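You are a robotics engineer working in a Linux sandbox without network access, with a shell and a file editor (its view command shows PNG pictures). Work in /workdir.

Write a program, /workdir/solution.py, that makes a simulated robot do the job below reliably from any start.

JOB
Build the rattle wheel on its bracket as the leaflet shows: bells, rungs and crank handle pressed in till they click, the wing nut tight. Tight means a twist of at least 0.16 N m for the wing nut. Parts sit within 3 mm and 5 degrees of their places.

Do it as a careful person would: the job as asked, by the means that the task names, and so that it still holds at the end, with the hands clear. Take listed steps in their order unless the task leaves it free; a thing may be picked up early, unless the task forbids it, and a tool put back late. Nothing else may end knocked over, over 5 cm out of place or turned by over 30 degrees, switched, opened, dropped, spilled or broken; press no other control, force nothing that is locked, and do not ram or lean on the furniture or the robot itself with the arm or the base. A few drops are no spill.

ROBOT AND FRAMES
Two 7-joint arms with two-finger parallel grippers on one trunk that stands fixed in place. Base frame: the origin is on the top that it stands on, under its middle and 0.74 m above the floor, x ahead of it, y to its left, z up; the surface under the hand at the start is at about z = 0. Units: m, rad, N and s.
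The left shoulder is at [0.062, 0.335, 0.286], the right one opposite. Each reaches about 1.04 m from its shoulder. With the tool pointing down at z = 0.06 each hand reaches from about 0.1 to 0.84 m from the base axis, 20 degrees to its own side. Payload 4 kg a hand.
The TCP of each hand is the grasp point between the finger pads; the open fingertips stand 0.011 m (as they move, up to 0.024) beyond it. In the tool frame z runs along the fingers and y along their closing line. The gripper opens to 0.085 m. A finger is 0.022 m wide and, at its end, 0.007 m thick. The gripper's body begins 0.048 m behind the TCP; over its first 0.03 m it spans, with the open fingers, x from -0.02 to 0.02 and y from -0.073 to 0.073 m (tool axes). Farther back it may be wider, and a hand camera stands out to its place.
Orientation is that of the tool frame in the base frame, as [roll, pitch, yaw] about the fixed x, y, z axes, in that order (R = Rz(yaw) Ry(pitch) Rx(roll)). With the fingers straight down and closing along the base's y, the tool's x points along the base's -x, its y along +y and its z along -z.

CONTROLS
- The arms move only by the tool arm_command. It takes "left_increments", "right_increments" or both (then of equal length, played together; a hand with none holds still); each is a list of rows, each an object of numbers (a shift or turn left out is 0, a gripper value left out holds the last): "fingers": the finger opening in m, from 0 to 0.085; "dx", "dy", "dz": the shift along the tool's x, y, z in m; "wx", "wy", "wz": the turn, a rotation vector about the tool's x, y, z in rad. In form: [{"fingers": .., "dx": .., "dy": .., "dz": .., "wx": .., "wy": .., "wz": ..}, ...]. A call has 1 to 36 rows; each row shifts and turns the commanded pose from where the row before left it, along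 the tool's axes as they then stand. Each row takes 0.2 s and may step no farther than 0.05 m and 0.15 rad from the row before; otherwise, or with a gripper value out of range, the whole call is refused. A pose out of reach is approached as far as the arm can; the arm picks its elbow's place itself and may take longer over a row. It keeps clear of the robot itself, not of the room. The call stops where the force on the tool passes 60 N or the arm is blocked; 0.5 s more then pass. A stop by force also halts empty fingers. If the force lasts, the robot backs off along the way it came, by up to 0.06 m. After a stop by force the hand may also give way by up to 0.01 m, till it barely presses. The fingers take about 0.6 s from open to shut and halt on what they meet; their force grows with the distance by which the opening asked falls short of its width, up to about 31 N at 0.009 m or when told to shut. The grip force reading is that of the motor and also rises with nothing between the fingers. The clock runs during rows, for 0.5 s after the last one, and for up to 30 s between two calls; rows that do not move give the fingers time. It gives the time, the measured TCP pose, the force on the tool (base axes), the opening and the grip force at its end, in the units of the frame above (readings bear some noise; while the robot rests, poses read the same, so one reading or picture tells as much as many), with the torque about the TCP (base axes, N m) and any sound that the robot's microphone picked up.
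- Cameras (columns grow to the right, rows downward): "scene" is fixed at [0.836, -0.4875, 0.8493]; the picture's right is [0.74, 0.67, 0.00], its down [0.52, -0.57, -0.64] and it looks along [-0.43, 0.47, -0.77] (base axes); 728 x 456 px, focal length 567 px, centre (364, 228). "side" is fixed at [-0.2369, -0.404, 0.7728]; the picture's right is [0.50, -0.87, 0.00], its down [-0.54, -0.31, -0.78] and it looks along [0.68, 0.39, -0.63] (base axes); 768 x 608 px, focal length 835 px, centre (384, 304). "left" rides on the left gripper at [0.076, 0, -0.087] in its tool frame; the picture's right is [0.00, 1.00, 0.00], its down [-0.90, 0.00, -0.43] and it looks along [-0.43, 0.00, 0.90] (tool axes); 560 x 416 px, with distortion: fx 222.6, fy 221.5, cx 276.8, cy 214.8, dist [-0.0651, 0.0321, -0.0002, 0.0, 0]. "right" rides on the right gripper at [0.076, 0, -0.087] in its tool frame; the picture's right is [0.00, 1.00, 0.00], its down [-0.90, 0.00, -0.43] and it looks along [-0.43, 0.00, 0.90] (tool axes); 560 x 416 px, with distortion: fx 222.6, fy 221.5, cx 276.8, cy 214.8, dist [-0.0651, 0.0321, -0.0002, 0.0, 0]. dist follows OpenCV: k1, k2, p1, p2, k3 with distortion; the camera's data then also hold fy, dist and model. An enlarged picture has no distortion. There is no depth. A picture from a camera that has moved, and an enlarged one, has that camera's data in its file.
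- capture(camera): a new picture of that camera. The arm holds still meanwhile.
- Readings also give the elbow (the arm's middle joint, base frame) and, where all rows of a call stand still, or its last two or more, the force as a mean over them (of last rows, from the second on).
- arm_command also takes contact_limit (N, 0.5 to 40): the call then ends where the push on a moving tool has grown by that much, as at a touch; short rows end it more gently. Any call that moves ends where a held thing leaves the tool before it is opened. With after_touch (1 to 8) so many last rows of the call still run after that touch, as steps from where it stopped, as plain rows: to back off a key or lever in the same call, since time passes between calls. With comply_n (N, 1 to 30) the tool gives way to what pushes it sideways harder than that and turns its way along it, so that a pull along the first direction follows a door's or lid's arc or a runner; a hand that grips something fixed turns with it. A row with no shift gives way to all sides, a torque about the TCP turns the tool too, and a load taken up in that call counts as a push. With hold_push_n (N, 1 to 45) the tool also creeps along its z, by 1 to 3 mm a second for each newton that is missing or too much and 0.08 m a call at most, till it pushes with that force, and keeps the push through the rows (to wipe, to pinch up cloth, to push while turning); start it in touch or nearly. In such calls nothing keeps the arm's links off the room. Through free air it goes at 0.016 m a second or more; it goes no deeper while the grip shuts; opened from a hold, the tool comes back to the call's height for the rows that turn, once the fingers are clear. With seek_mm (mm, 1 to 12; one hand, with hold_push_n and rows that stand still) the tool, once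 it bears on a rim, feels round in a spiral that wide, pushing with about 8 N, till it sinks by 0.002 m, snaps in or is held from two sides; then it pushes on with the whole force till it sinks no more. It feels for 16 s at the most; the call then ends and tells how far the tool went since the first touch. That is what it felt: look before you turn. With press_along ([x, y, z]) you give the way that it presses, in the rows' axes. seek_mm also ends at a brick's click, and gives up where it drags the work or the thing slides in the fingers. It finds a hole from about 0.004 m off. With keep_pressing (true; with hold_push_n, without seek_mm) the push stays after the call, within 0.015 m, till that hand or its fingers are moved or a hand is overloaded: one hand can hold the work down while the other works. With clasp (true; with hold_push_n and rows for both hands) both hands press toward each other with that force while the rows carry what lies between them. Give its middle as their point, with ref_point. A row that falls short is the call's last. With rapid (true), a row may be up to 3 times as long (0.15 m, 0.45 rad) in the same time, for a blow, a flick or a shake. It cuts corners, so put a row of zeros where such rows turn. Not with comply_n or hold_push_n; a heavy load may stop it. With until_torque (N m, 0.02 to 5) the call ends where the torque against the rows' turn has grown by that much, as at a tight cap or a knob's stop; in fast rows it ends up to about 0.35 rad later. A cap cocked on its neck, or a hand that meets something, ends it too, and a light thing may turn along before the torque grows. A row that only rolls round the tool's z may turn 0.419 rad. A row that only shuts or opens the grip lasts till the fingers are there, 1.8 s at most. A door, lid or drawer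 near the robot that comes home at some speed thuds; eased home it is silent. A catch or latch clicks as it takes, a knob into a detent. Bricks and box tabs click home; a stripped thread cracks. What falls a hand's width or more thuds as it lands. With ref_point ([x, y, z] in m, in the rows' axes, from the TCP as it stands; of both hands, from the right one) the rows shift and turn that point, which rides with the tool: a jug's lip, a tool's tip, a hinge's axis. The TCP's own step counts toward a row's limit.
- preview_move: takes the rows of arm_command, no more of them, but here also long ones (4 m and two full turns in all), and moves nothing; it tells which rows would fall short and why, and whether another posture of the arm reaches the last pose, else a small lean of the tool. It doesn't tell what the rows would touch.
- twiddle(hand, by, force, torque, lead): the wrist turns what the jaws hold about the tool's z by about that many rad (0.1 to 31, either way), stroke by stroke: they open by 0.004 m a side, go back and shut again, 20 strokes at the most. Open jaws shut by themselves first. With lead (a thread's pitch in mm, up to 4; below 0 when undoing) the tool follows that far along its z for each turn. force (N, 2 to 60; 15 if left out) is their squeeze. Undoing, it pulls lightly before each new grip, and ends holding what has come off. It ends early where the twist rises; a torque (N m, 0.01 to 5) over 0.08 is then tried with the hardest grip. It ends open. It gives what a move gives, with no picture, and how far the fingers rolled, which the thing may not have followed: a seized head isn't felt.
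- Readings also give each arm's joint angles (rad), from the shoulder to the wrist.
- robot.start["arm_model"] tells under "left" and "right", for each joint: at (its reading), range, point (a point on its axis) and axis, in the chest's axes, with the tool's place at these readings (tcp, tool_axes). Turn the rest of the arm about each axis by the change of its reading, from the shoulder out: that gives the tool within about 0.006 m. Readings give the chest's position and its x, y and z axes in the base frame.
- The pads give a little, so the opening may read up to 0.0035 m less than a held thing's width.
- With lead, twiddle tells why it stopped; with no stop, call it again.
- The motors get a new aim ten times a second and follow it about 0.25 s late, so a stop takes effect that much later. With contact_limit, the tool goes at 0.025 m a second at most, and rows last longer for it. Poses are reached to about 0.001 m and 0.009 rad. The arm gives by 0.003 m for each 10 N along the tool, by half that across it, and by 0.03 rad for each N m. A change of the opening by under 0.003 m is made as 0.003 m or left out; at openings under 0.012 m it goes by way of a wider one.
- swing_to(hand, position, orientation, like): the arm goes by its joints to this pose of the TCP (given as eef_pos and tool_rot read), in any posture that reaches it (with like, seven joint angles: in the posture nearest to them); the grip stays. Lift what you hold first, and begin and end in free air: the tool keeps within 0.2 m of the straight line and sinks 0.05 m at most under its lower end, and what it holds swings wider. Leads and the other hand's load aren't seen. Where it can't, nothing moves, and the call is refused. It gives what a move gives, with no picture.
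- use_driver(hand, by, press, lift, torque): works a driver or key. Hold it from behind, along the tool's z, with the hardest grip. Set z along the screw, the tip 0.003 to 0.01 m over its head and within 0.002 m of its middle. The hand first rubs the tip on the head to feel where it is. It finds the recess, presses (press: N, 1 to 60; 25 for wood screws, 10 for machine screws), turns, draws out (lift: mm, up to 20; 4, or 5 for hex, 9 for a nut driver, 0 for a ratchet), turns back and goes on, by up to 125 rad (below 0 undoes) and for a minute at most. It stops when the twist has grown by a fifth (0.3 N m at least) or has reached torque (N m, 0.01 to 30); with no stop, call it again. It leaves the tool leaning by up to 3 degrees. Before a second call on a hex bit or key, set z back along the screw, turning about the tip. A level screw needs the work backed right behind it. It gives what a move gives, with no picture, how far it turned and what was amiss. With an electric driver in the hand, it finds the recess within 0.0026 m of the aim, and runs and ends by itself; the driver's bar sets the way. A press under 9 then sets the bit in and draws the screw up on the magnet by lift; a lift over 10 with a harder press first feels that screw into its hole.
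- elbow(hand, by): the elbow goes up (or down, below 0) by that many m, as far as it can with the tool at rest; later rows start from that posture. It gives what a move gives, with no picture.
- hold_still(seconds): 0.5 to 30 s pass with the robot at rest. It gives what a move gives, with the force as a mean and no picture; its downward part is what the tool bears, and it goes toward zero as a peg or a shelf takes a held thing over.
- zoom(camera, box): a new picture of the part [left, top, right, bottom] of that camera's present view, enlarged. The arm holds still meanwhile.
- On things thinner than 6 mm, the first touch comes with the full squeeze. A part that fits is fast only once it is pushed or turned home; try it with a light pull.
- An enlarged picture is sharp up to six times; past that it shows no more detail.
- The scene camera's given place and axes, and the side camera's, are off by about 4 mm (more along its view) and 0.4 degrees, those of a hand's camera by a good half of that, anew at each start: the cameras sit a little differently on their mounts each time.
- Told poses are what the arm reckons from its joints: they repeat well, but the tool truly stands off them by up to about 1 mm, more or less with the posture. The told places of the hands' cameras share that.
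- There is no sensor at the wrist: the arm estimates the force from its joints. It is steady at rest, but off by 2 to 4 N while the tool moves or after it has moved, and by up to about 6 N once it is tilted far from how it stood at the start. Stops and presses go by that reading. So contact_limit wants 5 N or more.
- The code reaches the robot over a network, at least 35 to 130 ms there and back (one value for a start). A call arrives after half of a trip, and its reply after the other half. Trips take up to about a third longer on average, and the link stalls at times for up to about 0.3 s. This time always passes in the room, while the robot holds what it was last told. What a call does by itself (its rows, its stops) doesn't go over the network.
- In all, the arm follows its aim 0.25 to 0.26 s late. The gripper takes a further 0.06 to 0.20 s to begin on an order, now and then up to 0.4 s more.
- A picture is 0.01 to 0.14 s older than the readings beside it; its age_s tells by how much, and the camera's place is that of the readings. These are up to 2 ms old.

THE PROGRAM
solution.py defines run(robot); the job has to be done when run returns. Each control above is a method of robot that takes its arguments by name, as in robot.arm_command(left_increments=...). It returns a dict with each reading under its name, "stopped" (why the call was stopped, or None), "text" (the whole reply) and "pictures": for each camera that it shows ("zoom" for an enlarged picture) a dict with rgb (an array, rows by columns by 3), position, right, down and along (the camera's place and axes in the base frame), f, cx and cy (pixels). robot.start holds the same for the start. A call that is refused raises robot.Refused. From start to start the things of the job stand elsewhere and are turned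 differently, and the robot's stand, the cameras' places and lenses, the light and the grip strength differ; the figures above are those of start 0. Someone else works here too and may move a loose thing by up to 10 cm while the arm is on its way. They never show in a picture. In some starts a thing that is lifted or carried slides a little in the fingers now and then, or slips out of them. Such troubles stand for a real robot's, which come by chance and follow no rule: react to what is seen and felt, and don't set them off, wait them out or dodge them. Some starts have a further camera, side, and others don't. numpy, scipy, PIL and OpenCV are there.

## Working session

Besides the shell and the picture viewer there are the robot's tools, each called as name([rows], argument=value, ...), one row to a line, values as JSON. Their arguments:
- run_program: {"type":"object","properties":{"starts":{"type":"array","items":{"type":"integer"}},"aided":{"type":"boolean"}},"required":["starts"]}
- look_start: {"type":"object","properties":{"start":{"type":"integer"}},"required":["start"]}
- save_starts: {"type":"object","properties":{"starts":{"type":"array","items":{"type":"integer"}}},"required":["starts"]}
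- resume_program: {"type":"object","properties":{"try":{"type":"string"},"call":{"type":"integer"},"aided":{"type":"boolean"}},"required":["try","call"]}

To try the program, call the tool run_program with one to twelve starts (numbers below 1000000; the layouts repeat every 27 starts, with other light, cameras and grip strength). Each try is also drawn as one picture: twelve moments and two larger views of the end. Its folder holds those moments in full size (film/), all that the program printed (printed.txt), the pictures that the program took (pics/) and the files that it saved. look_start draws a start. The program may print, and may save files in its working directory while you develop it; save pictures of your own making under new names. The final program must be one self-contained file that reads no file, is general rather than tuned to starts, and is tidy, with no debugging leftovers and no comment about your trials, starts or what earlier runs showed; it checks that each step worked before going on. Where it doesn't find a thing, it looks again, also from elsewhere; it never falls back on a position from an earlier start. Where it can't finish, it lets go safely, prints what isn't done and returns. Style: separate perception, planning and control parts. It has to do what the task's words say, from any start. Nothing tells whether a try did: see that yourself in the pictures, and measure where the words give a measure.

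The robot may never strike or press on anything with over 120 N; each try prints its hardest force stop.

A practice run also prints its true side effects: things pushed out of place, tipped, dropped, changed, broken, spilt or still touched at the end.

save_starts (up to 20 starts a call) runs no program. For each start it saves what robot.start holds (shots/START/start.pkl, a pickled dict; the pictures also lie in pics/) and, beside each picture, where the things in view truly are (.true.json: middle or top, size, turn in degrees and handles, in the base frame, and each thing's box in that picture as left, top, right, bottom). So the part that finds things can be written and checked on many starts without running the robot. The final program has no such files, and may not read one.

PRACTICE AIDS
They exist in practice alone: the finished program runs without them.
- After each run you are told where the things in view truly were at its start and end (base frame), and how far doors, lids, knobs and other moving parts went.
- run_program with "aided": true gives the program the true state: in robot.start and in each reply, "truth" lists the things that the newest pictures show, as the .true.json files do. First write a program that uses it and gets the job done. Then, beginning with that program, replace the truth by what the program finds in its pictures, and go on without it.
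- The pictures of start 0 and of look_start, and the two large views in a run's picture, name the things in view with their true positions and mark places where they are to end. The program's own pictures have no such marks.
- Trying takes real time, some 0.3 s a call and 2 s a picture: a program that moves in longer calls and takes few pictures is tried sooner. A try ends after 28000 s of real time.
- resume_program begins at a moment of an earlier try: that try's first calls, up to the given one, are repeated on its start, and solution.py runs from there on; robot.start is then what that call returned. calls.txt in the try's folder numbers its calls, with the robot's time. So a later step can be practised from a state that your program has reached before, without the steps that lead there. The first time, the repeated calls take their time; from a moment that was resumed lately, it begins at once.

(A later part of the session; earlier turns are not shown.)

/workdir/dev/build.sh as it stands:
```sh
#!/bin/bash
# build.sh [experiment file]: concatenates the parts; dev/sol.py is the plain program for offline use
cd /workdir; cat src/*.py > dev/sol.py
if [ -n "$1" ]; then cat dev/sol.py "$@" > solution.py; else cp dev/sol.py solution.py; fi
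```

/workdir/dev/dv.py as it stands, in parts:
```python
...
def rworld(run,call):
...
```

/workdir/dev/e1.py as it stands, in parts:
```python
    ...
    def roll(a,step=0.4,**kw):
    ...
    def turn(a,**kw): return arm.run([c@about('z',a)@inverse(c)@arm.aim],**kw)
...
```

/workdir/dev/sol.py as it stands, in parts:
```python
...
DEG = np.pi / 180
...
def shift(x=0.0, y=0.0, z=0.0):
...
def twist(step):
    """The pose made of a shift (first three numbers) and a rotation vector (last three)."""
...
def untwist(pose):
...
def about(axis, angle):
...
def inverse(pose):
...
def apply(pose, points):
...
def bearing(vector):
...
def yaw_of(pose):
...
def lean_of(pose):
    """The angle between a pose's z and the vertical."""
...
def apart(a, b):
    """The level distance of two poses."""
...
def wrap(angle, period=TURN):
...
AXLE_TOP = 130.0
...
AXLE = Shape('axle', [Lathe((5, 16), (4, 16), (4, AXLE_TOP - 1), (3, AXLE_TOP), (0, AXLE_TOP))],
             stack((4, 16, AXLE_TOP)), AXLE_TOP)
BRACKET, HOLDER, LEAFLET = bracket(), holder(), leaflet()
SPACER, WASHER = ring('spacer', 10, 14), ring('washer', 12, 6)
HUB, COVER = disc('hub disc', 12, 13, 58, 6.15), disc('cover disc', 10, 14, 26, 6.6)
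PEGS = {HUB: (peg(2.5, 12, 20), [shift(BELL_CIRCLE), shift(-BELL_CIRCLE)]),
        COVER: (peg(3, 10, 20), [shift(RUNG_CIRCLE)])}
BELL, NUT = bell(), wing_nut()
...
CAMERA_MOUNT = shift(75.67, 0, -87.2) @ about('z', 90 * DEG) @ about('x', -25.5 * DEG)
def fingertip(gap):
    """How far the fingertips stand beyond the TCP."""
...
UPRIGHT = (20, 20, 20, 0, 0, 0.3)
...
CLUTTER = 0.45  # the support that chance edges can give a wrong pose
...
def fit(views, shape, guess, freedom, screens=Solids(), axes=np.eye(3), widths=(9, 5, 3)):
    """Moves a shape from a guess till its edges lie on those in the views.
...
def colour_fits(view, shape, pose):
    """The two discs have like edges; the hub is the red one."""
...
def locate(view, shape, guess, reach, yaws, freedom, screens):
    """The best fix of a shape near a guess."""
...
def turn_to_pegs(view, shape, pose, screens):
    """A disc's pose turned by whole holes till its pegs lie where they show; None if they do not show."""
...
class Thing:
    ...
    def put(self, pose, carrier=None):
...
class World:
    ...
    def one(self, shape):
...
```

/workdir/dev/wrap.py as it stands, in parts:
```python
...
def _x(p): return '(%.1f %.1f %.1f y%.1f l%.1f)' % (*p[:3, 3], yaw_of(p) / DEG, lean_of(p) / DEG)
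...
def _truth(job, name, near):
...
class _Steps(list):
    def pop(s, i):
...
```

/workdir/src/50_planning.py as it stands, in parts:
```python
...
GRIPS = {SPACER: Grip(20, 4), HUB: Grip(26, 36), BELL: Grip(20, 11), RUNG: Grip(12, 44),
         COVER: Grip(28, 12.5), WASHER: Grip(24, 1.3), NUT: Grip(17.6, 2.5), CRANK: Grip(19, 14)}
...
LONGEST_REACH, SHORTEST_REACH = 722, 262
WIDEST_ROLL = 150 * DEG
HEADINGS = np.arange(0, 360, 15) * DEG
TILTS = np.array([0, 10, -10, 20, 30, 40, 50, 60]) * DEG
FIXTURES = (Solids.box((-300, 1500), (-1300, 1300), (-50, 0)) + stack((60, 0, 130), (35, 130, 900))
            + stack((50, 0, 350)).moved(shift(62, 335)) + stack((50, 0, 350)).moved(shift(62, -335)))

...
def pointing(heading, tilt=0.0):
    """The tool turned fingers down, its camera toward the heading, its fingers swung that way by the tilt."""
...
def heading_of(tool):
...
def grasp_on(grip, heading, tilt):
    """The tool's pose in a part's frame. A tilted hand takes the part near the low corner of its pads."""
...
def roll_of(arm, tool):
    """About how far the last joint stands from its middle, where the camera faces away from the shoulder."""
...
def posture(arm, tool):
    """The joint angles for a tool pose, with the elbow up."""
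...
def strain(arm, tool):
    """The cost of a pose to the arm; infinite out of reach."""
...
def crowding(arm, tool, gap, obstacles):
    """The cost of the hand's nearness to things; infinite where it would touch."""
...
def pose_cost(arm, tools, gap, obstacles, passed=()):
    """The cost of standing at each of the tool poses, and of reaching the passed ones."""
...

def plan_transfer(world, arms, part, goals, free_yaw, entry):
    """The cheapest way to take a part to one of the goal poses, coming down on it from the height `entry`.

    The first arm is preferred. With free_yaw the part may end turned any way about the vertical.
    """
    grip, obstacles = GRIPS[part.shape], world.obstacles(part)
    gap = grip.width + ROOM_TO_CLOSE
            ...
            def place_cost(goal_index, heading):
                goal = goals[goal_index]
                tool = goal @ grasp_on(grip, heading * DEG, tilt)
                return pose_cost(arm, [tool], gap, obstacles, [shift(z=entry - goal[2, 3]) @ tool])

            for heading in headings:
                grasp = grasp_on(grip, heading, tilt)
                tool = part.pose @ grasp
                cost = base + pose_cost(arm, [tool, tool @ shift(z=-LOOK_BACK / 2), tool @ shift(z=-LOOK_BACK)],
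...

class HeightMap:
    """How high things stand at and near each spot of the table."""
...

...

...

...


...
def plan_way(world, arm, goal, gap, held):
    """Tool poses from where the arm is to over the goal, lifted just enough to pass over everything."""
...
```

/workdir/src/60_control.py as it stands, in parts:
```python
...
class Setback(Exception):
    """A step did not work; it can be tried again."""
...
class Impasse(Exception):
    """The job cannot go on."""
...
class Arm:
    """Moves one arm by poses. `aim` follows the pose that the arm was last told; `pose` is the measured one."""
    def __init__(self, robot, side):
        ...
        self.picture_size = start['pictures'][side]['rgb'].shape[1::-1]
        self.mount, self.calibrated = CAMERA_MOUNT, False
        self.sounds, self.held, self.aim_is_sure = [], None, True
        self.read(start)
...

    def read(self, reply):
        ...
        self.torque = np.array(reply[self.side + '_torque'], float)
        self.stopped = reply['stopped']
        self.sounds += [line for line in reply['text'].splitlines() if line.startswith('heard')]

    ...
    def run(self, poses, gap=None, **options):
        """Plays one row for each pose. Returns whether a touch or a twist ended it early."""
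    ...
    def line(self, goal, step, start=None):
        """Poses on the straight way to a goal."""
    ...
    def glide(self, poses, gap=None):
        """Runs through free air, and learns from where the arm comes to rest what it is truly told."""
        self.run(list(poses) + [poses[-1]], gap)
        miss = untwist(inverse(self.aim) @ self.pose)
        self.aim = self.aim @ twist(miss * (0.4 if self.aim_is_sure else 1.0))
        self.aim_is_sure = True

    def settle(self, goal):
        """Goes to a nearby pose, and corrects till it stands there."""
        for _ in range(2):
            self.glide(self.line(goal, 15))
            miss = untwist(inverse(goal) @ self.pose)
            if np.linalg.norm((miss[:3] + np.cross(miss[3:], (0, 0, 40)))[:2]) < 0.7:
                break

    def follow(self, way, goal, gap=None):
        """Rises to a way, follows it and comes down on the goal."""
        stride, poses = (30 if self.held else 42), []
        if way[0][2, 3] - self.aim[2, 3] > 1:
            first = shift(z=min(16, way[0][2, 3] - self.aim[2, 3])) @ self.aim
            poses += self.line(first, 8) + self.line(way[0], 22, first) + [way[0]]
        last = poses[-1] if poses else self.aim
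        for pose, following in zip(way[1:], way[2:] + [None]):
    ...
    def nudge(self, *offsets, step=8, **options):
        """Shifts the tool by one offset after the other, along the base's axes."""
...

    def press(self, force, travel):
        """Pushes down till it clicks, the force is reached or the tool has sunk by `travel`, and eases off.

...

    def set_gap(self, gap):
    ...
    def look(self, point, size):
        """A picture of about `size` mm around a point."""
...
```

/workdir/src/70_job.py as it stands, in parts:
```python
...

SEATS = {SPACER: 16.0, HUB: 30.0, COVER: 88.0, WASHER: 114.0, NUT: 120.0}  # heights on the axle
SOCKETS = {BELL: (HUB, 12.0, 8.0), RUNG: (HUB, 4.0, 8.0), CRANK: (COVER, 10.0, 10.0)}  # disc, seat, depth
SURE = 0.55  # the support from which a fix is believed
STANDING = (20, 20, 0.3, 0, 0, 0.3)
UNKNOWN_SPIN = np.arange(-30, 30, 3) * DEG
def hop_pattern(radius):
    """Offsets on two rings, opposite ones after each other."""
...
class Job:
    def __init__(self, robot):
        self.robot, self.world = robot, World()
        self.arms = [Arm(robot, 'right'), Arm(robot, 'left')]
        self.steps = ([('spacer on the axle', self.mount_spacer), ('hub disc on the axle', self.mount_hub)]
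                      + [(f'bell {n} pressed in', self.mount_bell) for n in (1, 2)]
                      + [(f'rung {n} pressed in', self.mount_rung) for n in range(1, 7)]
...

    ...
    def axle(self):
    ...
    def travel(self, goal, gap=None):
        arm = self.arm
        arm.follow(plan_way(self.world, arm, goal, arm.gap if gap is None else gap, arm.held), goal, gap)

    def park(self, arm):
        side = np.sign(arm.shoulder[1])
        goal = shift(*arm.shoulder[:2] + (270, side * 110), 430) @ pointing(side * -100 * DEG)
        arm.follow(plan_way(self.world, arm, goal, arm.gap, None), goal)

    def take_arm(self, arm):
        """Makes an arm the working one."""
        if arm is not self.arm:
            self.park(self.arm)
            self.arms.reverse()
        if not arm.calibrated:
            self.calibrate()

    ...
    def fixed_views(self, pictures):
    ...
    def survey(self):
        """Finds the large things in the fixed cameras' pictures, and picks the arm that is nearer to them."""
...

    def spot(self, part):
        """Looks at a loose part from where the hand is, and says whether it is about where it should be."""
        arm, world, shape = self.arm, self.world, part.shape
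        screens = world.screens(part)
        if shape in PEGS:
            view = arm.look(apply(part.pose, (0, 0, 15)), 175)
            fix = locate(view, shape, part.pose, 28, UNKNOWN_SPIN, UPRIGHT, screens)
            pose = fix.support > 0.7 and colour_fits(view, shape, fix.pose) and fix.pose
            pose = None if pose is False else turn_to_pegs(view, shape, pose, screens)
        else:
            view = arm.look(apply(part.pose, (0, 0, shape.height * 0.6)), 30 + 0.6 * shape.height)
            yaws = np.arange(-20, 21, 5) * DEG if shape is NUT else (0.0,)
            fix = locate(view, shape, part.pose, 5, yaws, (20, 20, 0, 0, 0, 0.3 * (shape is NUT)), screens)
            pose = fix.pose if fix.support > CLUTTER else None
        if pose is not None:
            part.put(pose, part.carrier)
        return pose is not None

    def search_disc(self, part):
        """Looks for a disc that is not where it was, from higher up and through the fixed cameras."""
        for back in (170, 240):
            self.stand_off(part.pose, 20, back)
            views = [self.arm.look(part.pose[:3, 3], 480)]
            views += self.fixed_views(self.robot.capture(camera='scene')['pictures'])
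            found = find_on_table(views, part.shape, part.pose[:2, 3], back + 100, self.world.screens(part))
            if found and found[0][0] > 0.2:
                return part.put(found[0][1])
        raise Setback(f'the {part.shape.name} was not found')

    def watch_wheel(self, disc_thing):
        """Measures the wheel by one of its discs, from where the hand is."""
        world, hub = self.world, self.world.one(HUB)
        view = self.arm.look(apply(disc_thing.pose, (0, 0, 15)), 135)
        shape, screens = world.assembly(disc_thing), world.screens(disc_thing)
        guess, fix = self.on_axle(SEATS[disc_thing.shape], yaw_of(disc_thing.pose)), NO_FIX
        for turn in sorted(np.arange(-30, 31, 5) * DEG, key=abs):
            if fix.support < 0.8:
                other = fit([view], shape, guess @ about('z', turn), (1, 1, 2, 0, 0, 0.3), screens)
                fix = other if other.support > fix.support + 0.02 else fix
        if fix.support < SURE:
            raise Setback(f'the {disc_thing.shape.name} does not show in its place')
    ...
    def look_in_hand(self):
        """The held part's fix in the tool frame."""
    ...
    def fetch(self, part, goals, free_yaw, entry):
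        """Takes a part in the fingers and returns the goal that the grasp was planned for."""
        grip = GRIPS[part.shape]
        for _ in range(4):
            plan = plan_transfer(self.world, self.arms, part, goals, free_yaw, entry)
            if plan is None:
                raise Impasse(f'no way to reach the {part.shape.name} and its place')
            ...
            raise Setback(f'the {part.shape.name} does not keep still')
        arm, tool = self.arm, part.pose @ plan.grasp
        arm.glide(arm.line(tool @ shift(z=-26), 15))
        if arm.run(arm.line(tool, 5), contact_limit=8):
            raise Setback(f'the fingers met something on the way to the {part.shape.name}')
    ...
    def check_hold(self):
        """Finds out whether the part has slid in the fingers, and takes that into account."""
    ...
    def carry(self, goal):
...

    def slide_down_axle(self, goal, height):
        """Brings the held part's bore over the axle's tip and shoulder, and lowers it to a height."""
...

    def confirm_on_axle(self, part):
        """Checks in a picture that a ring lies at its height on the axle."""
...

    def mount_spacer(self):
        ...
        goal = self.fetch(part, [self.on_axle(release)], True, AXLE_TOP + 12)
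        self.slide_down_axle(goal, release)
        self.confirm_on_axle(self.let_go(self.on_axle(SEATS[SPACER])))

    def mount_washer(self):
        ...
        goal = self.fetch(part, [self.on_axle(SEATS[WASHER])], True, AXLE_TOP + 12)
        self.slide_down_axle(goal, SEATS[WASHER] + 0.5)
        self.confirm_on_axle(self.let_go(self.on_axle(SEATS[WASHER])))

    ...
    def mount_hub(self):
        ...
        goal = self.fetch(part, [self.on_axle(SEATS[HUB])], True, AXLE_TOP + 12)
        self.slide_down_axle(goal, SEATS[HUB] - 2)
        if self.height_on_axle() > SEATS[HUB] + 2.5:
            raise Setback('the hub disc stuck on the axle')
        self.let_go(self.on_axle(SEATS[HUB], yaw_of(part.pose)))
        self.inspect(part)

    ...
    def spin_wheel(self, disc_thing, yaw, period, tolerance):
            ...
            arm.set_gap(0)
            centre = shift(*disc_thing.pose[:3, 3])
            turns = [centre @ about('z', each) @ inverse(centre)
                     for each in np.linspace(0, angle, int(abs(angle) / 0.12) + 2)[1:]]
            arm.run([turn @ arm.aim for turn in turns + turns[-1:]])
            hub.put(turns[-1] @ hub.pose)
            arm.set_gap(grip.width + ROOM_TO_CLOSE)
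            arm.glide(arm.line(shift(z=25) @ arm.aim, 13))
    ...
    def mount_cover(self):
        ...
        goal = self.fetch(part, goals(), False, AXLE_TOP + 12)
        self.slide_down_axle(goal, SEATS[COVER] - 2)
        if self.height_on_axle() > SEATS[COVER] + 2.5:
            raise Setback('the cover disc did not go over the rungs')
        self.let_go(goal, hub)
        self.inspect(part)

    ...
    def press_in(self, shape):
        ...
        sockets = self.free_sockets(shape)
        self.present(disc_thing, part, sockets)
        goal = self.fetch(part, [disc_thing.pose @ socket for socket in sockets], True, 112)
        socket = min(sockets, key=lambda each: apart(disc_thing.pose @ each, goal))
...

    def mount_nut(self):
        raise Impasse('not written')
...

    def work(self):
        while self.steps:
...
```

```bash
cd /workdir; python3 - <<'EOF'
def sub(p,old,new,cnt=1):
    s=open(p).read(); assert s.count(old)>=1,(p,old); open(p,'w').write(s.replace(old,new) if cnt==0 else s.replace(old,new,cnt))
P='src/50_planning.py'; C='src/60_control.py'; J='src/70_job.py'
sub(P,'''def plan_transfer(world, arms, part, goals, free_yaw, entry):
    """The cheapest way to take a part to one of the goal poses, coming down on it from the height `entry`.

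    The first arm is preferred. With free_yaw the part may end turned any way about the vertical.
    """''','''def plan_transfer(world, arms, part, goals, free_yaw, entry):
    """The cheapest way to take a part to one of the goal poses, coming down on it from the height `entry`.

    The first arm is preferred. With free_yaw the part may end turned any way about the vertical.
    The wing nut is taken with its wings between the fingers, and so that it can be given its first turn.
    """''')
sub(P,'''                tool = goal @ grasp_on(grip, heading * DEG, tilt)
                return pose_cost(arm, [tool], gap, obstacles, [shift(z=entry - goal[2, 3]) @ tool])
''','''                tool = goal @ grasp_on(grip, heading * DEG, tilt)
                passed = [shift(z=entry - goal[2, 3]) @ tool]
                if part.shape is NUT:
                    passed.append(goal @ grasp_on(grip, heading * DEG + FIRST_TURN, tilt))
                return pose_cost(arm, [tool], gap, obstacles, passed)
''')
sub(P,'''WIDEST_ROLL = 150 * DEG
''','''WIDEST_ROLL = 150 * DEG
FIRST_TURN = -60 * DEG  # starts the wing nut on its thread
FORK_GAP, FORK_OPEN, FORK_PLAY = 21, 48, 30 * DEG  # the fingers as a fork that drives the nut by its wings
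FORK_SWING = 105 * DEG  # a stroke runs from this roll to its opposite
''')
sub(P,'''class HeightMap:''','''def plan_fork(world, arm, nut_thing, seat):
    """The tool pose in the middle of a stroke that rolls the fingers around the wing nut."""
    outward, obstacles = bearing(seat[:3, 3] - arm.shoulder), world.obstacles(nut_thing)
    best, best_cost = None, np.inf
    for lean in np.array([0, 3, 5, 7, 10, 13, 16, 20]) * DEG:
        tool = shift(*seat[:3, 3] + (0, 0, 11)) @ pointing(outward, lean) @ shift(z=6 - fingertip(FORK_GAP))
        rolled = [tool @ about('z', roll) for roll in np.linspace(-FORK_SWING, FORK_SWING, 7)]
        cost = lean / (5 * DEG) + pose_cost(arm, rolled, FORK_OPEN, obstacles, [shift(z=20) @ tool])
        if cost < best_cost:
            best, best_cost = tool, cost
    return best


def plan_overview(world, arm):
    """A tool pose from which the camera overlooks the holder, the axle and the way between them."""
    ends = np.array([world.one(shape).pose[:3, 3] for shape in (HOLDER, AXLE)])
    middle, across, obstacles = ends.mean(0), bearing(ends[1] - ends[0]) + np.pi / 2, world.obstacles()
    best, best_cost = None, np.inf
    for heading in across + np.array([0, 20, -20, 180, 160, 200]) * DEG:
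        for tilt in np.array([12, 25, 0, 38, -12]) * DEG:
            for distance in (340, 300, 260):
                tool = shift(*middle) @ pointing(heading, tilt) @ shift(0, 0, 87 - 0.97 * distance)
                tool = tool @ shift(x=0.22 * distance - 76)
                cost = (abs(tilt - 12 * DEG) / (15 * DEG) + (340 - distance) / 50 + abs(np.sin(heading - across))
                        + 0.5 * abs(roll_of(arm, tool)) + strain(arm, tool))
                if cost < best_cost and crowding(arm, tool, 85, obstacles) < 0.5:
                    best, best_cost = tool, cost
    return best


class HeightMap:''')

sub(C,'''        self.stopped = reply['stopped']
''','''        self.joints = np.array(reply[self.side + '_joint angles'], float)
        self.stopped = reply['stopped']
''')
sub(C,'''        miss = untwist(inverse(self.aim) @ self.pose)
        self.aim = self.aim @ twist(miss * (0.4 if self.aim_is_sure else 1.0))
        self.aim_is_sure = True
''','''        miss = untwist(inverse(self.aim) @ self.pose)
        if np.linalg.norm(miss[:3]) > 12 or np.linalg.norm(miss[3:]) > 0.1:
            self.aim, self.aim_is_sure = self.pose, False
            raise Setback(f'the {self.side} arm did not get where it was sent')
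        self.aim = self.aim @ twist(miss * (0.4 if self.aim_is_sure else 1.0))
        self.aim_is_sure = True

    @property
    def askew(self):
        """Whether the elbow has swung so far aside that reaching out would run the shoulder into its stop."""
        return abs(self.joints[2]) > (1.2 if self.joints[1] > 0.1 else 0.6)

    def swing(self, goal):
        """Goes by the joints to a pose in free air, and ends with the elbow up."""
        self.read(self.robot.swing_to(hand=self.side, position=list(goal[:3, 3] / 1000),
                                      orientation=list(Rotation.from_matrix(goal[:3, :3]).as_euler('xyz')),
                                      like=list(posture(self, goal))))
        self.aim, self.aim_is_sure = self.pose, False
''')
sub(C,'''    def press(self, force, travel):''','''    def roll(self, angle, step, **options):
        """Turns the tool about its own z."""
        count = int(abs(angle) / step) + 1
        return self.run([self.aim @ about('z', angle * k / count) for k in range(1, count + 1)], **options)

    def swivel(self, point, angle):
        """Turns the tool about the vertical through a point; returns that turn as a pose."""
        turns = [shift(*point) @ about('z', each) @ shift(*-point)
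                 for each in np.linspace(0, angle, int(abs(angle) / 0.12) + 2)[1:]]
        self.run([turn @ self.aim for turn in turns + turns[-1:]])
        return turns[-1]

    def press(self, force, travel):''')

sub(J,'''        arm = self.arm
        arm.follow(plan_way(self.world, arm, goal, arm.gap if gap is None else gap, arm.held), goal, gap)

    def park(self, arm):
        side = np.sign(arm.shoulder[1])
        goal = shift(*arm.shoulder[:2] + (270, side * 110), 430) @ pointing(side * -100 * DEG)
        arm.follow(plan_way(self.world, arm, goal, arm.gap, None), goal)
''','''        arm = self.arm
        if arm.askew and not arm.held:
            self.straighten(arm)
        arm.follow(plan_way(self.world, arm, goal, arm.gap if gap is None else gap, arm.held), goal, gap)

    def straighten(self, arm):
        """Brings the elbow up, high over everything."""
        self.park(arm)
        arm.swing(shift(50) @ arm.aim)

    def park(self, arm):
        side = np.sign(arm.shoulder[1])
        goal = shift(*arm.shoulder[:2] + (270, side * 110), 430) @ pointing(side * -100 * DEG)
        arm.follow(plan_way(self.world, arm, goal, arm.gap, None), goal)
''')
sub(J,'''    def spot(self, part):
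        """Looks at a loose part from where the hand is, and says whether it is about where it should be."""
        arm, world, shape = self.arm, self.world, part.shape
        screens = world.screens(part)
        if shape in PEGS:
            view = arm.look(apply(part.pose, (0, 0, 15)), 175)
            fix = locate(view, shape, part.pose, 28, UNKNOWN_SPIN, UPRIGHT, screens)
            pose = fix.support > 0.7 and colour_fits(view, shape, fix.pose) and fix.pose
            pose = None if pose is False else turn_to_pegs(view, shape, pose, screens)
        else:
            view = arm.look(apply(part.pose, (0, 0, shape.height * 0.6)), 30 + 0.6 * shape.height)
            yaws = np.arange(-20, 21, 5) * DEG if shape is NUT else (0.0,)
            fix = locate(view, shape, part.pose, 5, yaws, (20, 20, 0, 0, 0, 0.3 * (shape is NUT)), screens)
            pose = fix.pose if fix.support > CLUTTER else None
        if pose is not None:
            part.put(pose, part.carrier)
        return pose is not None
''','''    def spot(self, part):
        """Looks at a loose part from where the hand is, and says whether it is about where it should be."""
        shape = part.shape
        if shape in PEGS:
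            return self.spot_disc(part)
        view = self.arm.look(apply(part.pose, (0, 0, shape.height * 0.6)), 30 + 0.6 * shape.height)
        yaws = np.arange(-20, 21, 5) * DEG if shape is NUT else (0.0,)
        fix = locate(view, shape, part.pose, 5, yaws, (20, 20, 0, 0, 0, 0.3 * (shape is NUT)), self.world.screens(part))
        if fix.support > CLUTTER:
            if part.carrier and apart(fix.pose, part.pose) < 1.5:
                fix.pose[:3, 3] = (fix.pose[:3, 3] + part.pose[:3, 3]) / 2
            part.put(fix.pose, part.carrier)
        return fix.support > CLUTTER

    def spot_disc(self, part):
        arm, shape, screens = self.arm, part.shape, self.world.screens(part)
        start = arm.aim
        for aside in (None, (-40, 0, -20), (0, 35, -25)):
            if aside:
                self.travel(start @ shift(*aside))
            view = arm.look(apply(part.pose, (0, 0, 15)), 175)
            fix = locate(view, shape, part.pose, 28, UNKNOWN_SPIN, UPRIGHT, screens)
            if fix.support < 0.7 or not colour_fits(view, shape, fix.pose):
                return False
            pose = turn_to_pegs(view, shape, fix.pose, screens)
            if pose is not None:
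                part.put(pose)
                return True
        return False

    def overlook(self):
        """Views of the whole work place, with the hand always in the same pose."""
        arm = self.arm
        if arm.overview is None:
            arm.overview = plan_overview(self.world, arm)
        self.travel(arm.overview, 85)
        views = [arm.look(apply(arm.pose @ arm.mount, (0, 0, 300)), 1000)]
        for camera in self.cameras:
            views += self.fixed_views(self.robot.capture(camera=camera)['pictures'])
        return views
''')
sub(C,'''        self.mount, self.calibrated = CAMERA_MOUNT, False
''','''        self.mount, self.calibrated, self.overview = CAMERA_MOUNT, False, None
''')
sub(J,'''        self.arms = [Arm(robot, 'right'), Arm(robot, 'left')]
''','''        self.arms = [Arm(robot, 'right'), Arm(robot, 'left')]
        self.cameras = [name for name in ('scene', 'side') if name in robot.start['pictures']]
''')
sub(J,'''        grip = GRIPS[part.shape]
        for _ in range(4):
            plan = plan_transfer''','''        grip = GRIPS[part.shape]
        self.before = self.overlook()
        for _ in range(4):
            plan = plan_transfer''')
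sub(J,'''        arm, tool = self.arm, part.pose @ plan.grasp
        arm.glide(arm.line(tool @ shift(z=-26), 15))
''','''        arm, tool = self.arm, part.pose @ plan.grasp
        arm.glide(arm.line(tool @ shift(z=-26), 15))
''')
old=open(J).read(); a=old.index('    def slide_down_axle'); b=old.index('    def confirm_on_axle')
sub(J,old[a:b],'''    def over_axle(self, goal):
        """Brings the held part's bore over the axle's tip."""
        above = self.on_axle(AXLE_TOP + 5, yaw_of(goal))
        self.carry(above)
        self.check_hold()
        self.align(above)

    def slide_down(self, height):
        """Lowers the held part along the axle to within 4 mm of a height, working it past what it catches on."""
        for _ in range(6):
            if not self.lower(height) or self.height_on_axle() < height + 4:
                return
            if not self.scrub(2.0 if self.height_on_axle() > AXLE_TOP - 3 else 0.75):
                break
        raise Setback(f'the {self.arm.held.shape.name} stuck on its way down the axle')

''')
sub(J,'''        self.slide_down_axle(goal, release)
''','''        self.over_axle(goal)
        self.slide_down(release)
''')
sub(J,'''        self.slide_down_axle(goal, SEATS[WASHER] + 0.5)
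''','''        self.over_axle(goal)
        self.slide_down(SEATS[WASHER] + 0.5)
''')
sub(J,'''        self.slide_down_axle(goal, SEATS[HUB] - 2)
        if self.height_on_axle() > SEATS[HUB] + 2.5:
            raise Setback('the hub disc stuck on the axle')
''','''        self.over_axle(goal)
        self.slide_down(SEATS[HUB] - 2)
''')
sub(J,'''            centre = shift(*disc_thing.pose[:3, 3])
            turns = [centre @ about('z', each) @ inverse(centre)
                     for each in np.linspace(0, angle, int(abs(angle) / 0.12) + 2)[1:]]
            arm.run([turn @ arm.aim for turn in turns + turns[-1:]])
            hub.put(turns[-1] @ hub.pose)
''','''            hub.put(arm.swivel(disc_thing.pose[:3, 3], angle) @ hub.pose)
''')
sub(J,'''        self.slide_down_axle(goal, SEATS[COVER] - 2)
        if self.height_on_axle() > SEATS[COVER] + 2.5:
            raise Setback('the cover disc did not go over the rungs')
        self.let_go(goal, hub)
''','''        self.over_axle(goal)
        self.slide_down(RUNG_TOP + 5)
        arm, fix = self.arm, self.look_in_hand()
        if fix.support > SURE:
            part.put(part.pose @ about('z', yaw_of(inverse(part.local) @ fix.pose)), arm)
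        for offset in np.array([0, 2.5, -2.5, 5, -5, 7.5, -7.5]) * DEG:
            arm.swivel(self.axle[:3, 3], wrap(yaw_of(goal) + offset - yaw_of(part.pose)))
            self.lower(SEATS[COVER] - 2)
            if self.height_on_axle() < RUNG_TOP - 3:
                break
            arm.nudge((0, 0, 3))
        else:
            raise Setback('the cover disc did not go over the rungs')
        if self.height_on_axle() > SEATS[COVER] + 1.5:
            arm.press(16, 10)
        self.let_go(goal, hub)
''')
sub(J,'''SURE = 0.55''','''RUNG_TOP = 98.0
THREAD_START = 128.5  # the height at which the wing nut takes the thread
SURE = 0.55''')
sub(J,'''WASHER: 114.0, NUT: 120.0}''','''WASHER: 114.0, NUT: 120.5}''')
sub(J,'''        self.present(disc_thing, part, sockets)
''','''        if disc_thing.shape is HUB:
            self.present(disc_thing, part, sockets)
''')
old=open(J).read(); a=old.index('    def mount_nut'); b=old.index('    def work')
sub(J,old[a:b],'''    # ---- the wing nut

    def mount_nut(self):
        """Sets the nut on the axle's tip and turns it, till a light pull shows that it has taken the thread."""
        part = self.world.one(NUT)
        goal = self.fetch(part, [self.on_axle(THREAD_START)], True, AXLE_TOP + 12)
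        self.over_axle(goal)
        arm, above = self.arm, self.on_axle(AXLE_TOP + 4, yaw_of(goal))
        for offset in [np.zeros(3)] + hop_pattern(1.0)[:6]:
            if offset.any():
                self.align(shift(*offset) @ above)
            self.lower(THREAD_START - 4)
            arm.nudge((0, 0, -2.5), (0, 0, 0))
            arm.swivel(self.axle[:3, 3], FIRST_TURN)
            level = arm.pose[2, 3]
            arm.nudge((0, 0, 9), (0, 0, 0), step=3)
            if arm.pose[2, 3] < level + 2.5:
                arm.nudge((0, 0, -6), step=3)
                arm.held, part.mounted = None, True
                part.put(self.on_axle(THREAD_START, yaw_of(part.pose)))
                return arm.set_gap(FORK_OPEN)
        raise Setback('the wing nut did not take the thread')

    def watch_nut(self):
        """Measures the nut's height and the way its wings point."""
        part, screens = self.world.one(NUT), self.world.screens(self.world.one(NUT))
        view = self.arm.look(apply(part.pose, (0, 0, 10)), 60)
        fixes = [fit([view], NUT, self.on_axle(height, yaw), (0.4, 0.4, 3, 0, 0, 0.3), screens, widths=(12, 7, 4, 3))
                 for height in (SEATS[NUT], (SEATS[NUT] + THREAD_START) / 2, THREAD_START)
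                 for yaw in np.arange(0, 180, 15) * DEG]
        fix = max(fixes, key=lambda each: each.support)
        print('      nut fit', fix.support, fix.pose[2, 3] - self.axle[2, 3], yaw_of(fix.pose) / DEG)
        if fix.support < CLUTTER:
            raise Setback('the wing nut does not show on the axle')
        part.put(fix.pose)

    def tighten_nut(self):
        """Runs the nut down by half turns, with the fingers as a fork on its wings, till the twist rises."""
        arm, part = self.arm, self.world.one(NUT)
        middle = plan_fork(self.world, arm, part, self.on_axle(SEATS[NUT]))
        if middle is None:
            raise Impasse('no way to reach the wing nut to turn it')
        self.travel(shift(z=20) @ middle, FORK_OPEN)
        self.watch_nut()
        arm.settle(middle)
        wings = heading_of(middle) - yaw_of(part.pose)
        for _ in range(20):
            arm.roll(wrap(wings, np.pi) - np.pi * (wrap(wings, np.pi) > 55 * DEG) - self.rolled(middle), 0.4)
            arm.set_gap(FORK_GAP)
            tight = arm.roll(FORK_SWING - self.rolled(middle), 0.14, until_torque=0.4) and self.nip_up()
            wings = self.rolled(middle) - FORK_PLAY
            arm.roll(-10 * DEG, 0.1, until_torque=1.0)
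            arm.set_gap(FORK_OPEN)
            arm.settle(middle @ about('z', self.rolled(middle)))
            if tight:
                break
        arm.glide(arm.line(shift(z=20) @ arm.aim, 10))
        self.watch_nut()
        if not tight or part.pose[2, 3] - self.axle[2, 3] > SEATS[NUT] + 2:
            raise Setback('the wing nut is not tight on its seat')

    def rolled(self, middle):
        return yaw_of(inverse(middle) @ self.arm.aim)

    def nip_up(self):
        """Turns on in small steps till the twist, read at rest, shows that the nut is tight."""
        arm = self.arm
        for _ in range(8):
            arm.run([arm.aim] * 2, until_torque=1.0)
            if arm.torque[2] > 0.5 or arm.gap > FORK_GAP + 2.5:
                return True
            arm.roll(4 * DEG, 0.1, until_torque=1.0)
        return False

''')
EOF
cat > dev/e2.py <<'EOF'

def experiment(job):
    if not job.world.things: job.survey()
    while job.steps:
        try: job.steps[0][1]()
        except Slipped as e:
            arm=job.arm; part=arm.held; at=part.pose; arm.held=None; part.put(at)
            print('SLIP',e,_x(at),'sounds',arm.sounds)
            job.overlook(); _truth(job,part.shape.name,at)
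            print('      all',[(t['centre'],t['yaw'],t['tilt']) for t in job.robot.truth if part.shape.name in t['name']])
            job.world.things.remove(part)
            if part.shape in (HUB,COVER,NUT): return
        job.steps.pop(0)
EOF
dev/build.sh dev/e2.py dev/wrap.py; cat > dev/k2.py <<'EOF'
from dv import *
import os
for r in ('014_start1','014_start3','014_start4','014_start5'):
    c=sorted(int(f[6:-4]) for f in os.listdir('/workdir/runs/'+r) if f.startswith('state'))[0]
    w=rworld(r,c); a=w.arms[0]; t=time.time(); T=plan_overview(w,a); cam=T@CAMERA_MOUNT
    print(r,T[:3,3],heading_of(T)/DEG,180-lean_of(T)/DEG,time.time()-t,[apply(inverse(cam),w.one(s).pose[:3,3]) for s in (HOLDER,AXLE)])
    T=plan_fork(w,a,w.one(NUT),w.one(AXLE).pose@shift(z=120.5)); print('   fork',T[:3,3],180-lean_of(T)/DEG)
EOF
cd dev; python3 k2.py
```

```text
014_start1 [471.22 -60.3  236.87] 73.82442307458693 11.999999999999972 0.016307592391967773 [array([ 88.79, -74.81, 329.75]), array([-88.79, -74.89, 330.08])]
   fork [400.33  14.05 149.05] 0.0
014_start3 [ 397.87 -105.51  236.98] 71.74090723988674 11.999999999999972 0.017493247985839844 [array([ 67.49, -74.9 , 330.1 ]), array([-67.49, -74.81, 329.73])]
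   fork [349.96 -35.31 149.53] 0.0
014_start4 [646.26 -84.   236.48] 105.90724773005182 11.999999999999972 0.011171817779541016 [array([-69.81, -74.8 , 329.7 ]), array([ 69.81, -74.91, 330.13])]
   fork [697.26 -16.18 148.47] 7.000000000000028
014_start5 [437.78 -89.6  236.28] 47.61942972726922 11.999999999999972 0.014047622680664062 [array([ 99.3 , -74.74, 329.46]), array([-99.3 , -74.96, 330.37])]
   fork [399.25  15.49 148.17] 0.0
```

```bash
cd /workdir; sed -i 's/arm.run(\[arm.aim\] \* 2, until_torque=1.0)/arm.run([arm.aim] * 2)/' src/70_job.py; printf "\nRESUME=('014_start4',282)\n" > dev/e1.py; dev/build.sh dev/e1.py dev/e2.py dev/wrap.py
```

```text
(no output)
```

resume_program(try="014_start4", call=282, aided=true)

```text
start 4: the program ran to its end; ended at 690 s after 143 calls; force stops 0; side effects: none; picture: runs/020_start4/film.png
truly, at the start (base frame, m): axle spacer middle [0.608, 0.027, 0.027], turned 96.0 degrees; hub disc middle [0.808, 0.091, 0.029], turned -88.0 degrees; cover disc middle [0.883, -0.093, 0.013], turned 153.0 degrees; nylon washer middle [0.558, 0.022, 0.029], turned 96.0 degrees; spool rung middle [0.617, -0.073, 0.037], turned 96.0 degrees; spool rung middle [0.622, -0.123, 0.037], turned 96.0 degrees; spool rung middle [0.568, -0.078, 0.037], turned 96.0 degrees; spool rung middle [0.572, -0.127, 0.037], turned 96.0 degrees; spool rung middle [0.518, -0.083, 0.037], turned 96.0 degrees; spool rung middle [0.523, -0.132, 0.037], turned 96.0 degrees; brass bell middle [0.612, -0.023, 0.034], turned 96.0 degrees; brass bell middle [0.563, -0.028, 0.034], turned 96.0 degrees; crank handle middle [0.513, -0.033, 0.035], turned 96.0 degrees; wing nut middle [0.508, 0.017, 0.03], turned -94.0 degrees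; rattle wheel leaflet middle [0.684, -0.314, 0.133], turned 175.0 degrees; parts holder middle [0.565, -0.053, 0.016], turned -174.0 degrees
truly, at the end (base frame, m): hub disc middle [0.7, -0.014, 0.059], turned -179.0 degrees; cover disc middle [0.7, -0.014, 0.101], turned -178.0 degrees; nylon washer middle [0.7, -0.014, 0.117], turned 92.0 degrees; spool rung middle [0.656, -0.015, 0.066], turned 108.0 degrees; spool rung middle [0.679, -0.053, 0.066], turned -179.0 degrees; spool rung middle [0.723, -0.052, 0.066], turned 101.0 degrees; spool rung middle [0.722, 0.024, 0.066], turned 78.0 degrees; spool rung middle [0.678, 0.023, 0.066], turned 110.0 degrees; spool rung middle [0.574, -0.068, 0.026], turned 165.0 degrees; crank handle middle [0.663, -0.037, 0.113], turned 41.0 degrees; wing nut middle [0.7, -0.015, 0.13], turned -134.0 degrees; parts holder middle [0.565, -0.053, 0.016], turned -174.0 degrees; rattle wheel leaflet middle [0.684, -0.314, 0.133], turned 175.0 degrees; checked napkin middle [0.29, 0.08, 0.001], its own corners [[0.438, 0.23, 0.002], [0.14, 0.23, 0.0], [0.14, -0.07, 0.0], [0.44, -0.07, 0.0]], 100% lying open

['== done crank handle pressed in call 425 left 0 t 689.9 real 263']
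```

```bash
cd /workdir; W=150 dev/lg 020_start4 0 | grep -v "    fit wing nut pic\[\(7\|8\)" | awk 'NR<48 || NR>100'
```

```text
  #283 420s r (646.5 -84.3 237.4 h106 t12.0) n12  F[1.5, 2.2, 1.4] Tz0.04 g85.3 q7 1.42  
    plan cost 2.13 right pick (507.8 15.4 47.7 h86 t10.0) place (698.8 -16.0 155.8 h60 t10.0)
  #287 422s r (506.2 7.3 92.3 h86 t10.3) n8  F[2.5, 0.8, 0.1] Tz0.17 g30.1 q7 0.84  
    locate wing nut pic[4] (507.4 16.4 19.5 y-94.9 l0.0) sup 0.68 n435 d[-0.1 -0.5  0.   0.   0.  -0.5]
  #289 424s r (507.1 11.5 73.8 h85 t9.9) n3  F[1.0, -1.1, 2.5] Tz-0.03 g30.1 q7 0.82  
  #290 426s r (507.9 15.8 47.5 h85 t9.9) n6 contact=8 F[3.0, -1.3, 2.7] Tz0.10 g30.1 q7 0.81  
  #291 427s r (507.7 15.7 47.3 h85 t9.9) n1  F[3.1, -1.2, 2.9] Tz0.11 g17.0 q7 0.81  
    fit wing nut pic[5] (507.8 16.4 20.0 y-94.6 l0.4) sup 0.70 n346 d[-0.1  0.1  0.5 -0.   0.4  0.4]
      in hand, expected (507.7 16.4 19.5 y-94.9 l0.0)
      truth wing nut [508.  17.  30.] yaw -94.0 tilt 0
  #293 431s r (699.1 -15.5 161.4 h60 t9.8) n18  F[2.3, 2.2, 0.8] Tz0.08 g17.0 q7 0.61  
    fit wing nut pic[6] (699.5 -14.3 135.4 y-120.1 l0.7) sup 0.71 n346 d[-0.6 -0.   1.8 -0.  -0.5 -0.1]
      in hand, expected (699.2 -14.9 133.6 y-120.0 l0.3)
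      truth wing nut [700. -15. 144.] yaw -119.0 tilt 0
  #295 432s r (699.0 -15.5 161.6 h60 t9.8) n2  F[2.4, 2.1, 0.9] Tz0.07 g17.0 q7 0.61  
  #296 434s r (699.4 -15.8 155.4 h60 t9.7) n3 contact=8 F[4.1, -0.9, -0.5] Tz0.12 g17.0 q7 0.61 TOUCH3 
  #297 434s r (699.0 -15.9 155.4 h60 t9.8) n2  F[2.7, -0.8, 2.7] Tz0.03 g17.0 q7 0.61  
  #298 437s r (698.9 -15.4 155.3 h-0 t10.0) n10  F[3.5, -0.4, 4.8] Tz-0.01 g17.0 q7 -0.45  
  #299 439s r (699.0 -15.3 155.3 h-0 t9.8) n5  F[7.4, 1.4, -6.3] Tz-0.05 g17.0 q7 -0.45  
  #300 440s r (699.0 -15.4 155.3 h-0 t9.9) n3  F[4.6, 0.3, -1.4] Tz-0.07 g17.0 q7 -0.45  
  #301 441s r (699.2 -15.4 157.6 h0 t9.9) n1  F[2.6, 0.8, -0.9] Tz0.11 g48.4 q7 -0.45  
== done wing nut on the thread call 301 left 2 t 441.1 real 30
  #302 443s r (697.5 -15.9 170.2 h26 t7.3) n7  F[3.7, 0.3, -0.2] Tz0.05 g48.4 q7 0.01  
      nut fit 0.708939970320635 130.32684098266014 0.5441728663318196
  #304 446s r (696.9 -16.0 148.4 h27 t7.3) n3  F[2.4, 0.3, 0.4] Tz0.20 g48.4 q7 0.02  
  #305 446s r (696.5 -15.3 148.6 h1 t6.9) n2  F[1.4, -0.1, 1.8] Tz0.03 g48.4 q7 -0.32  
  #306 448s r (696.9 -16.2 147.8 h1 t6.9) n1  F[1.8, -0.8, 1.6] Tz0.03 g21.1 q7 -0.31  
  #307 451s r (697.0 -15.5 148.8 h-79 t-7.2) n10 until_t=0.4 F[3.2, 3.4, 1.6] Tz0.07 g21.7 q7 -1.62  
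  #308 452s r (697.1 -16.7 147.7 h-69 t-6.7) n2 until_t=1.0 F[2.0, 1.6, 1.3] Tz-0.08 g21.1 q7 -1.46  
  #309 453s r (697.1 -16.4 147.7 h-69 t-7.2) n1  F[1.5, 0.7, 0.6] Tz0.00 g48.4 q7 -1.45  
  #310 454s r (697.1 -16.4 147.5 h-69 t-6.8) n2  F[2.1, 0.8, 1.1] Tz0.01 g48.4 q7 -1.46  
  #311 458s r (697.0 -16.3 148.0 h132 t-6.8) n9  F[1.5, 1.9, 2.1] Tz-0.03 g48.4 q7 1.59  
  #312 459s r (697.0 -16.3 148.2 h132 t-6.8) n1  F[1.5, 1.7, 2.3] Tz-0.03 g21.1 q7 1.59  
  #313 465s r (697.8 -16.0 149.1 h-79 t-7.0) n27 until_t=0.4 F[3.5, 3.8, 1.6] Tz0.01 g21.7 q7 -1.90  
  #314 466s r (696.8 -16.8 147.9 h-68 t-6.9) n2 until_t=1.0 F[2.4, 0.9, 0.1] Tz0.06 g21.1 q7 -1.73  
  #315 467s r (697.6 -15.9 148.6 h-68 t-6.9) n1  F[1.2, 1.8, -0.2] Tz0.02 g48.4 q7 -1.73  
  #316 468s r (697.5 -16.1 148.4 h-68 t-6.9) n2  F[1.1, 1.8, -0.1] Tz0.02 g48.4 q7 -1.73  
  #317 472s r (697.4 -16.8 148.9 h132 t-6.9) n9  F[1.1, -0.6, 1.3] Tz0.00 g48.4 q7 1.58  
  #318 474s r (697.1 -15.9 148.8 h132 t-6.9) n1  F[1.6, 0.4, 1.2] Tz0.02 g21.1 q7 1.58  
  #319 480s r (697.2 -15.8 149.1 h-79 t-7.2) n27 until_t=0.4 F[3.7, 1.4, 0.0] Tz0.08 g21.7 q7 -1.93  
  #320 481s r (696.9 -15.8 148.6 h-69 t-6.9) n2 until_t=1.0 F[3.3, 0.7, 2.0] Tz0.09 g21.1 q7 -1.75  
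  #321 482s r (697.1 -16.0 148.7 h-69 t-6.9) n1  F[3.3, 0.7, 2.0] Tz0.08 g48.4 q7 -1.75  
  #322 483s r (697.1 -16.0 148.7 h-69 t-6.9) n2  F[3.4, 0.7, 2.0] Tz0.08 g48.4 q7 -1.75  
  #323 487s r (696.6 -16.3 148.1 h132 t-7.0) n9  F[1.3, 1.4, 2.1] Tz0.05 g48.4 q7 1.55  
  #324 488s r (696.8 -16.4 148.3 h132 t-7.0) n1  F[1.5, 1.3, 2.2] Tz0.03 g21.1 q7 1.55  
  #325 495s r (696.8 -15.4 149.4 h-79 t-6.9) n27 until_t=0.4 F[4.3, 2.4, 0.0] Tz0.13 g21.7 q7 -1.95  
  #326 496s r (697.0 -15.8 148.4 h-69 t-6.8) n2 until_t=1.0 F[0.5, 1.5, 1.6] Tz0.03 g21.1 q7 -1.78  
  #380 623s r (697.3 -16.4 148.1 h132 t-7.1) n9  F[2.1, 0.4, 1.9] Tz-0.06 g48.4 q7 1.50  
  #381 624s r (697.3 -16.4 148.1 h131 t-7.1) n1  F[2.3, 1.2, 1.3] Tz-0.04 g21.1 q7 1.49  
  #382 629s r (697.2 -16.1 148.1 h10 t7.2) n27 until_t=0.4 F[1.3, 2.0, 1.0] Tz-0.17 g30.7 q7 -0.57 stopped in row 17 (right hand): the torque grew by 
  #383 630s r (697.3 -16.6 147.9 h10 t7.2) n2  F[1.1, 1.6, 0.2] Tz-0.10 g21.7 q7 -0.58  
  #384 632s r (697.3 -16.9 148.0 h8 t7.4) n1 until_t=1.0 F[3.0, 0.0, 3.4] Tz0.45 g22.0 q7 -0.61 stopped in row 1 (right hand): the torque grew by the 
  #385 634s r (696.9 -17.2 148.5 h8 t7.4) n2  F[1.5, 2.2, 2.0] Tz0.09 g22.0 q7 -0.61  
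  #386 635s r (696.9 -17.2 148.3 h5 t7.4) n1 until_t=1.0 F[3.3, 1.6, 1.7] Tz0.74 g23.6 q7 -0.67  
  #387 636s r (696.9 -17.1 148.4 h5 t7.4) n2  F[3.6, 1.8, 1.9] Tz0.73 g23.6 q7 -0.66  
  #388 637s r (696.7 -17.3 148.2 h13 t7.2) n2 until_t=1.0 F[2.2, -0.6, 1.7] Tz0.07 g30.4 q7 -0.51 stopped in row 2 (right hand): the held thing left t
  #389 638s r (696.7 -17.3 148.2 h13 t7.2) n1  F[2.2, -0.6, 1.7] Tz0.07 g48.4 q7 -0.51  
  #390 639s r (697.3 -16.6 148.4 h14 t7.2) n2  F[1.0, 0.0, -0.4] Tz0.17 g48.4 q7 -0.51  
  #391 641s r (696.9 -15.9 168.7 h14 t7.2) n4  F[2.3, -0.7, 0.5] Tz0.09 g48.4 q7 -0.49  
      nut fit 0.7024680450942864 121.15005178774379 45.5128565771073
== done wing nut tight call 392 left 1 t 640.6 real 190
  #393 645s r (646.0 -83.6 236.4 h106 t11.9) n14  F[3.9, 0.9, 1.1] Tz0.10 g85.3 q7 1.11  
    plan cost 0.63 right pick (512.8 -33.4 57.6 h81 t0.0) place (661.8 -37.4 135.8 h30 t0.0)
  #397 650s r (328.5 -443.9 432.2 h100 t-0.1) n16  F[2.9, 0.9, 1.9] Tz-0.01 g85.3 q7 1.40  
  #398 656s r swing_to (378.0 -444.7 431.1 h100 t0.0) n0 positio=[np.float64(0.37792035199999996), np.float64(-0.4443062), np.float64(0.43088)] orient
  #399 660s r (514.1 -33.0 102.9 h81 t-0.4) n17  F[2.6, 0.2, 0.0] Tz0.01 g31.3 q7 0.65  
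    locate crank handle pic[12] (512.3 -33.9 19.5 y-174.4 l0.0) sup 0.83 n231 d[0.5 0.4 0.  0.  0.  0. ]
  #401 661s r (512.7 -33.9 83.8 h81 t0.2) n3  F[2.2, 1.1, 0.8] Tz0.10 g31.3 q7 0.65  
  #402 663s r (513.0 -33.1 58.3 h81 t0.2) n6 contact=8 F[2.6, 1.8, 3.3] Tz0.19 g31.3 q7 0.65  
  #403 664s r (513.0 -33.2 58.3 h81 t0.2) n1  F[2.5, 1.7, 3.5] Tz0.19 g18.9 q7 0.65  
    fit crank handle pic[13] (512.7 -34.5 18.2 y-174.4 l1.3) sup 0.69 n264 d[ 0.3  0.8 -1.2 -1.3  0.3  0. ]
      in hand, expected (512.9 -33.7 19.5 y-174.4 l0.0)
      truth crank handle [513. -33.  35.] yaw 96.0 tilt 0
  #405 668s r (662.6 -37.7 155.2 h30 t0.7) n17  F[1.9, -0.1, 1.9] Tz0.00 g18.9 q7 0.06  
    fit cover disc pic[14] (700.0 -15.7 87.7 y-150.1 l0.0) sup 0.94 n470 d[-0.4  0.8  0.7  0.   0.  -0. ]
    fit crank handle pic[15] (661.6 -37.7 115.8 y134.8 l1.3) sup 0.73 n264 d[ 0.3  0.4 -0.6 -0.9  0.3  0. ]
      in hand, expected (662.2 -37.6 116.4 y134.8 l0.5)
      truth crank handle [663. -37. 132.] yaw 45.0 tilt 1
  #408 669s r (662.6 -37.2 149.4 h30 t0.4) n2  F[1.2, 1.0, 1.7] Tz0.02 g18.9 q7 0.05  
  #409 671s r (662.2 -37.5 136.4 h30 t0.5) n4 contact=8 F[1.4, 1.1, 4.4] Tz0.12 g18.9 q7 0.05  
  #410 672s r (662.2 -37.6 135.9 h30 t0.5) n2  F[-0.6, 0.1, 9.8] Tz0.11 g18.9 q7 0.05  
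  #411 673s r (662.2 -37.6 135.7 h30 t0.8) n2  F[0.1, 0.0, 11.7] Tz0.09 g18.9 q7 0.05  
  #412 674s r (662.2 -37.7 135.4 h30 t0.8) n2  F[-1.0, -0.5, 14.3] Tz0.09 g18.9 q7 0.05  
  #413 675s r (662.3 -37.7 135.3 h30 t0.8) n2  F[-1.5, -0.8, 15.8] Tz0.07 g18.9 q7 0.05  
  #414 676s r (662.5 -37.6 136.1 h30 t0.5) n2  F[1.1, 1.0, 6.1] Tz0.06 g18.9 q7 0.05  
  #415 677s r (662.4 -37.7 136.0 h30 t0.4) n1  F[2.1, 1.6, 2.0] Tz0.02 g30.7 q7 0.05  
  #416 678s r (662.8 -37.5 157.9 h30 t0.4) n4  F[2.3, 1.4, 2.5] Tz-0.03 g30.7 q7 0.05  
  #417 681s r (661.6 -37.6 157.7 h26 t-0.2) n9  F[2.9, 1.3, 0.7] Tz0.17 g0.0 q7 -0.01  
  #418 682s r (662.3 -37.4 151.9 h26 t-0.2) n3 contact=8 F[2.7, 0.9, 2.9] Tz-0.11 g0.0 q7 -0.01 TOUCH3 
  #419 683s r (662.0 -37.6 151.5 h26 t0.0) n2  F[1.2, 1.0, 6.9] Tz-0.07 g0.0 q7 -0.01  
  #420 684s r (661.9 -37.5 151.2 h26 t0.2) n2  F[0.2, 0.4, 11.8] Tz-0.08 g0.0 q7 -0.01  
  #421 685s r (661.8 -37.6 150.9 h26 t0.4) n2  F[-0.3, 0.3, 16.1] Tz-0.06 g0.0 q7 -0.01  
  #422 686s r (662.2 -37.4 150.6 h26 t0.5) n2  F[-1.4, 0.1, 20.3] Tz-0.07 g0.0 q7 -0.01  
  #423 687s r (661.5 -37.9 149.8 h26 t0.7) n2  F[-2.9, -0.8, 24.6] Tz-0.04 g0.0 q7 -0.01  ['heard: snap']
  #424 689s r (661.7 -38.1 150.7 h26 t-0.2) n4  F[0.3, 1.9, 4.0] Tz-0.14 g0.0 q7 -0.01  
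  #425 690s r (661.9 -37.9 157.9 h26 t-0.2) n3  F[1.1, -0.1, 0.4] Tz-0.04 g0.0 q7 -0.01  
== done crank handle pressed in call 425 left 0 t 689.9 real 263
```

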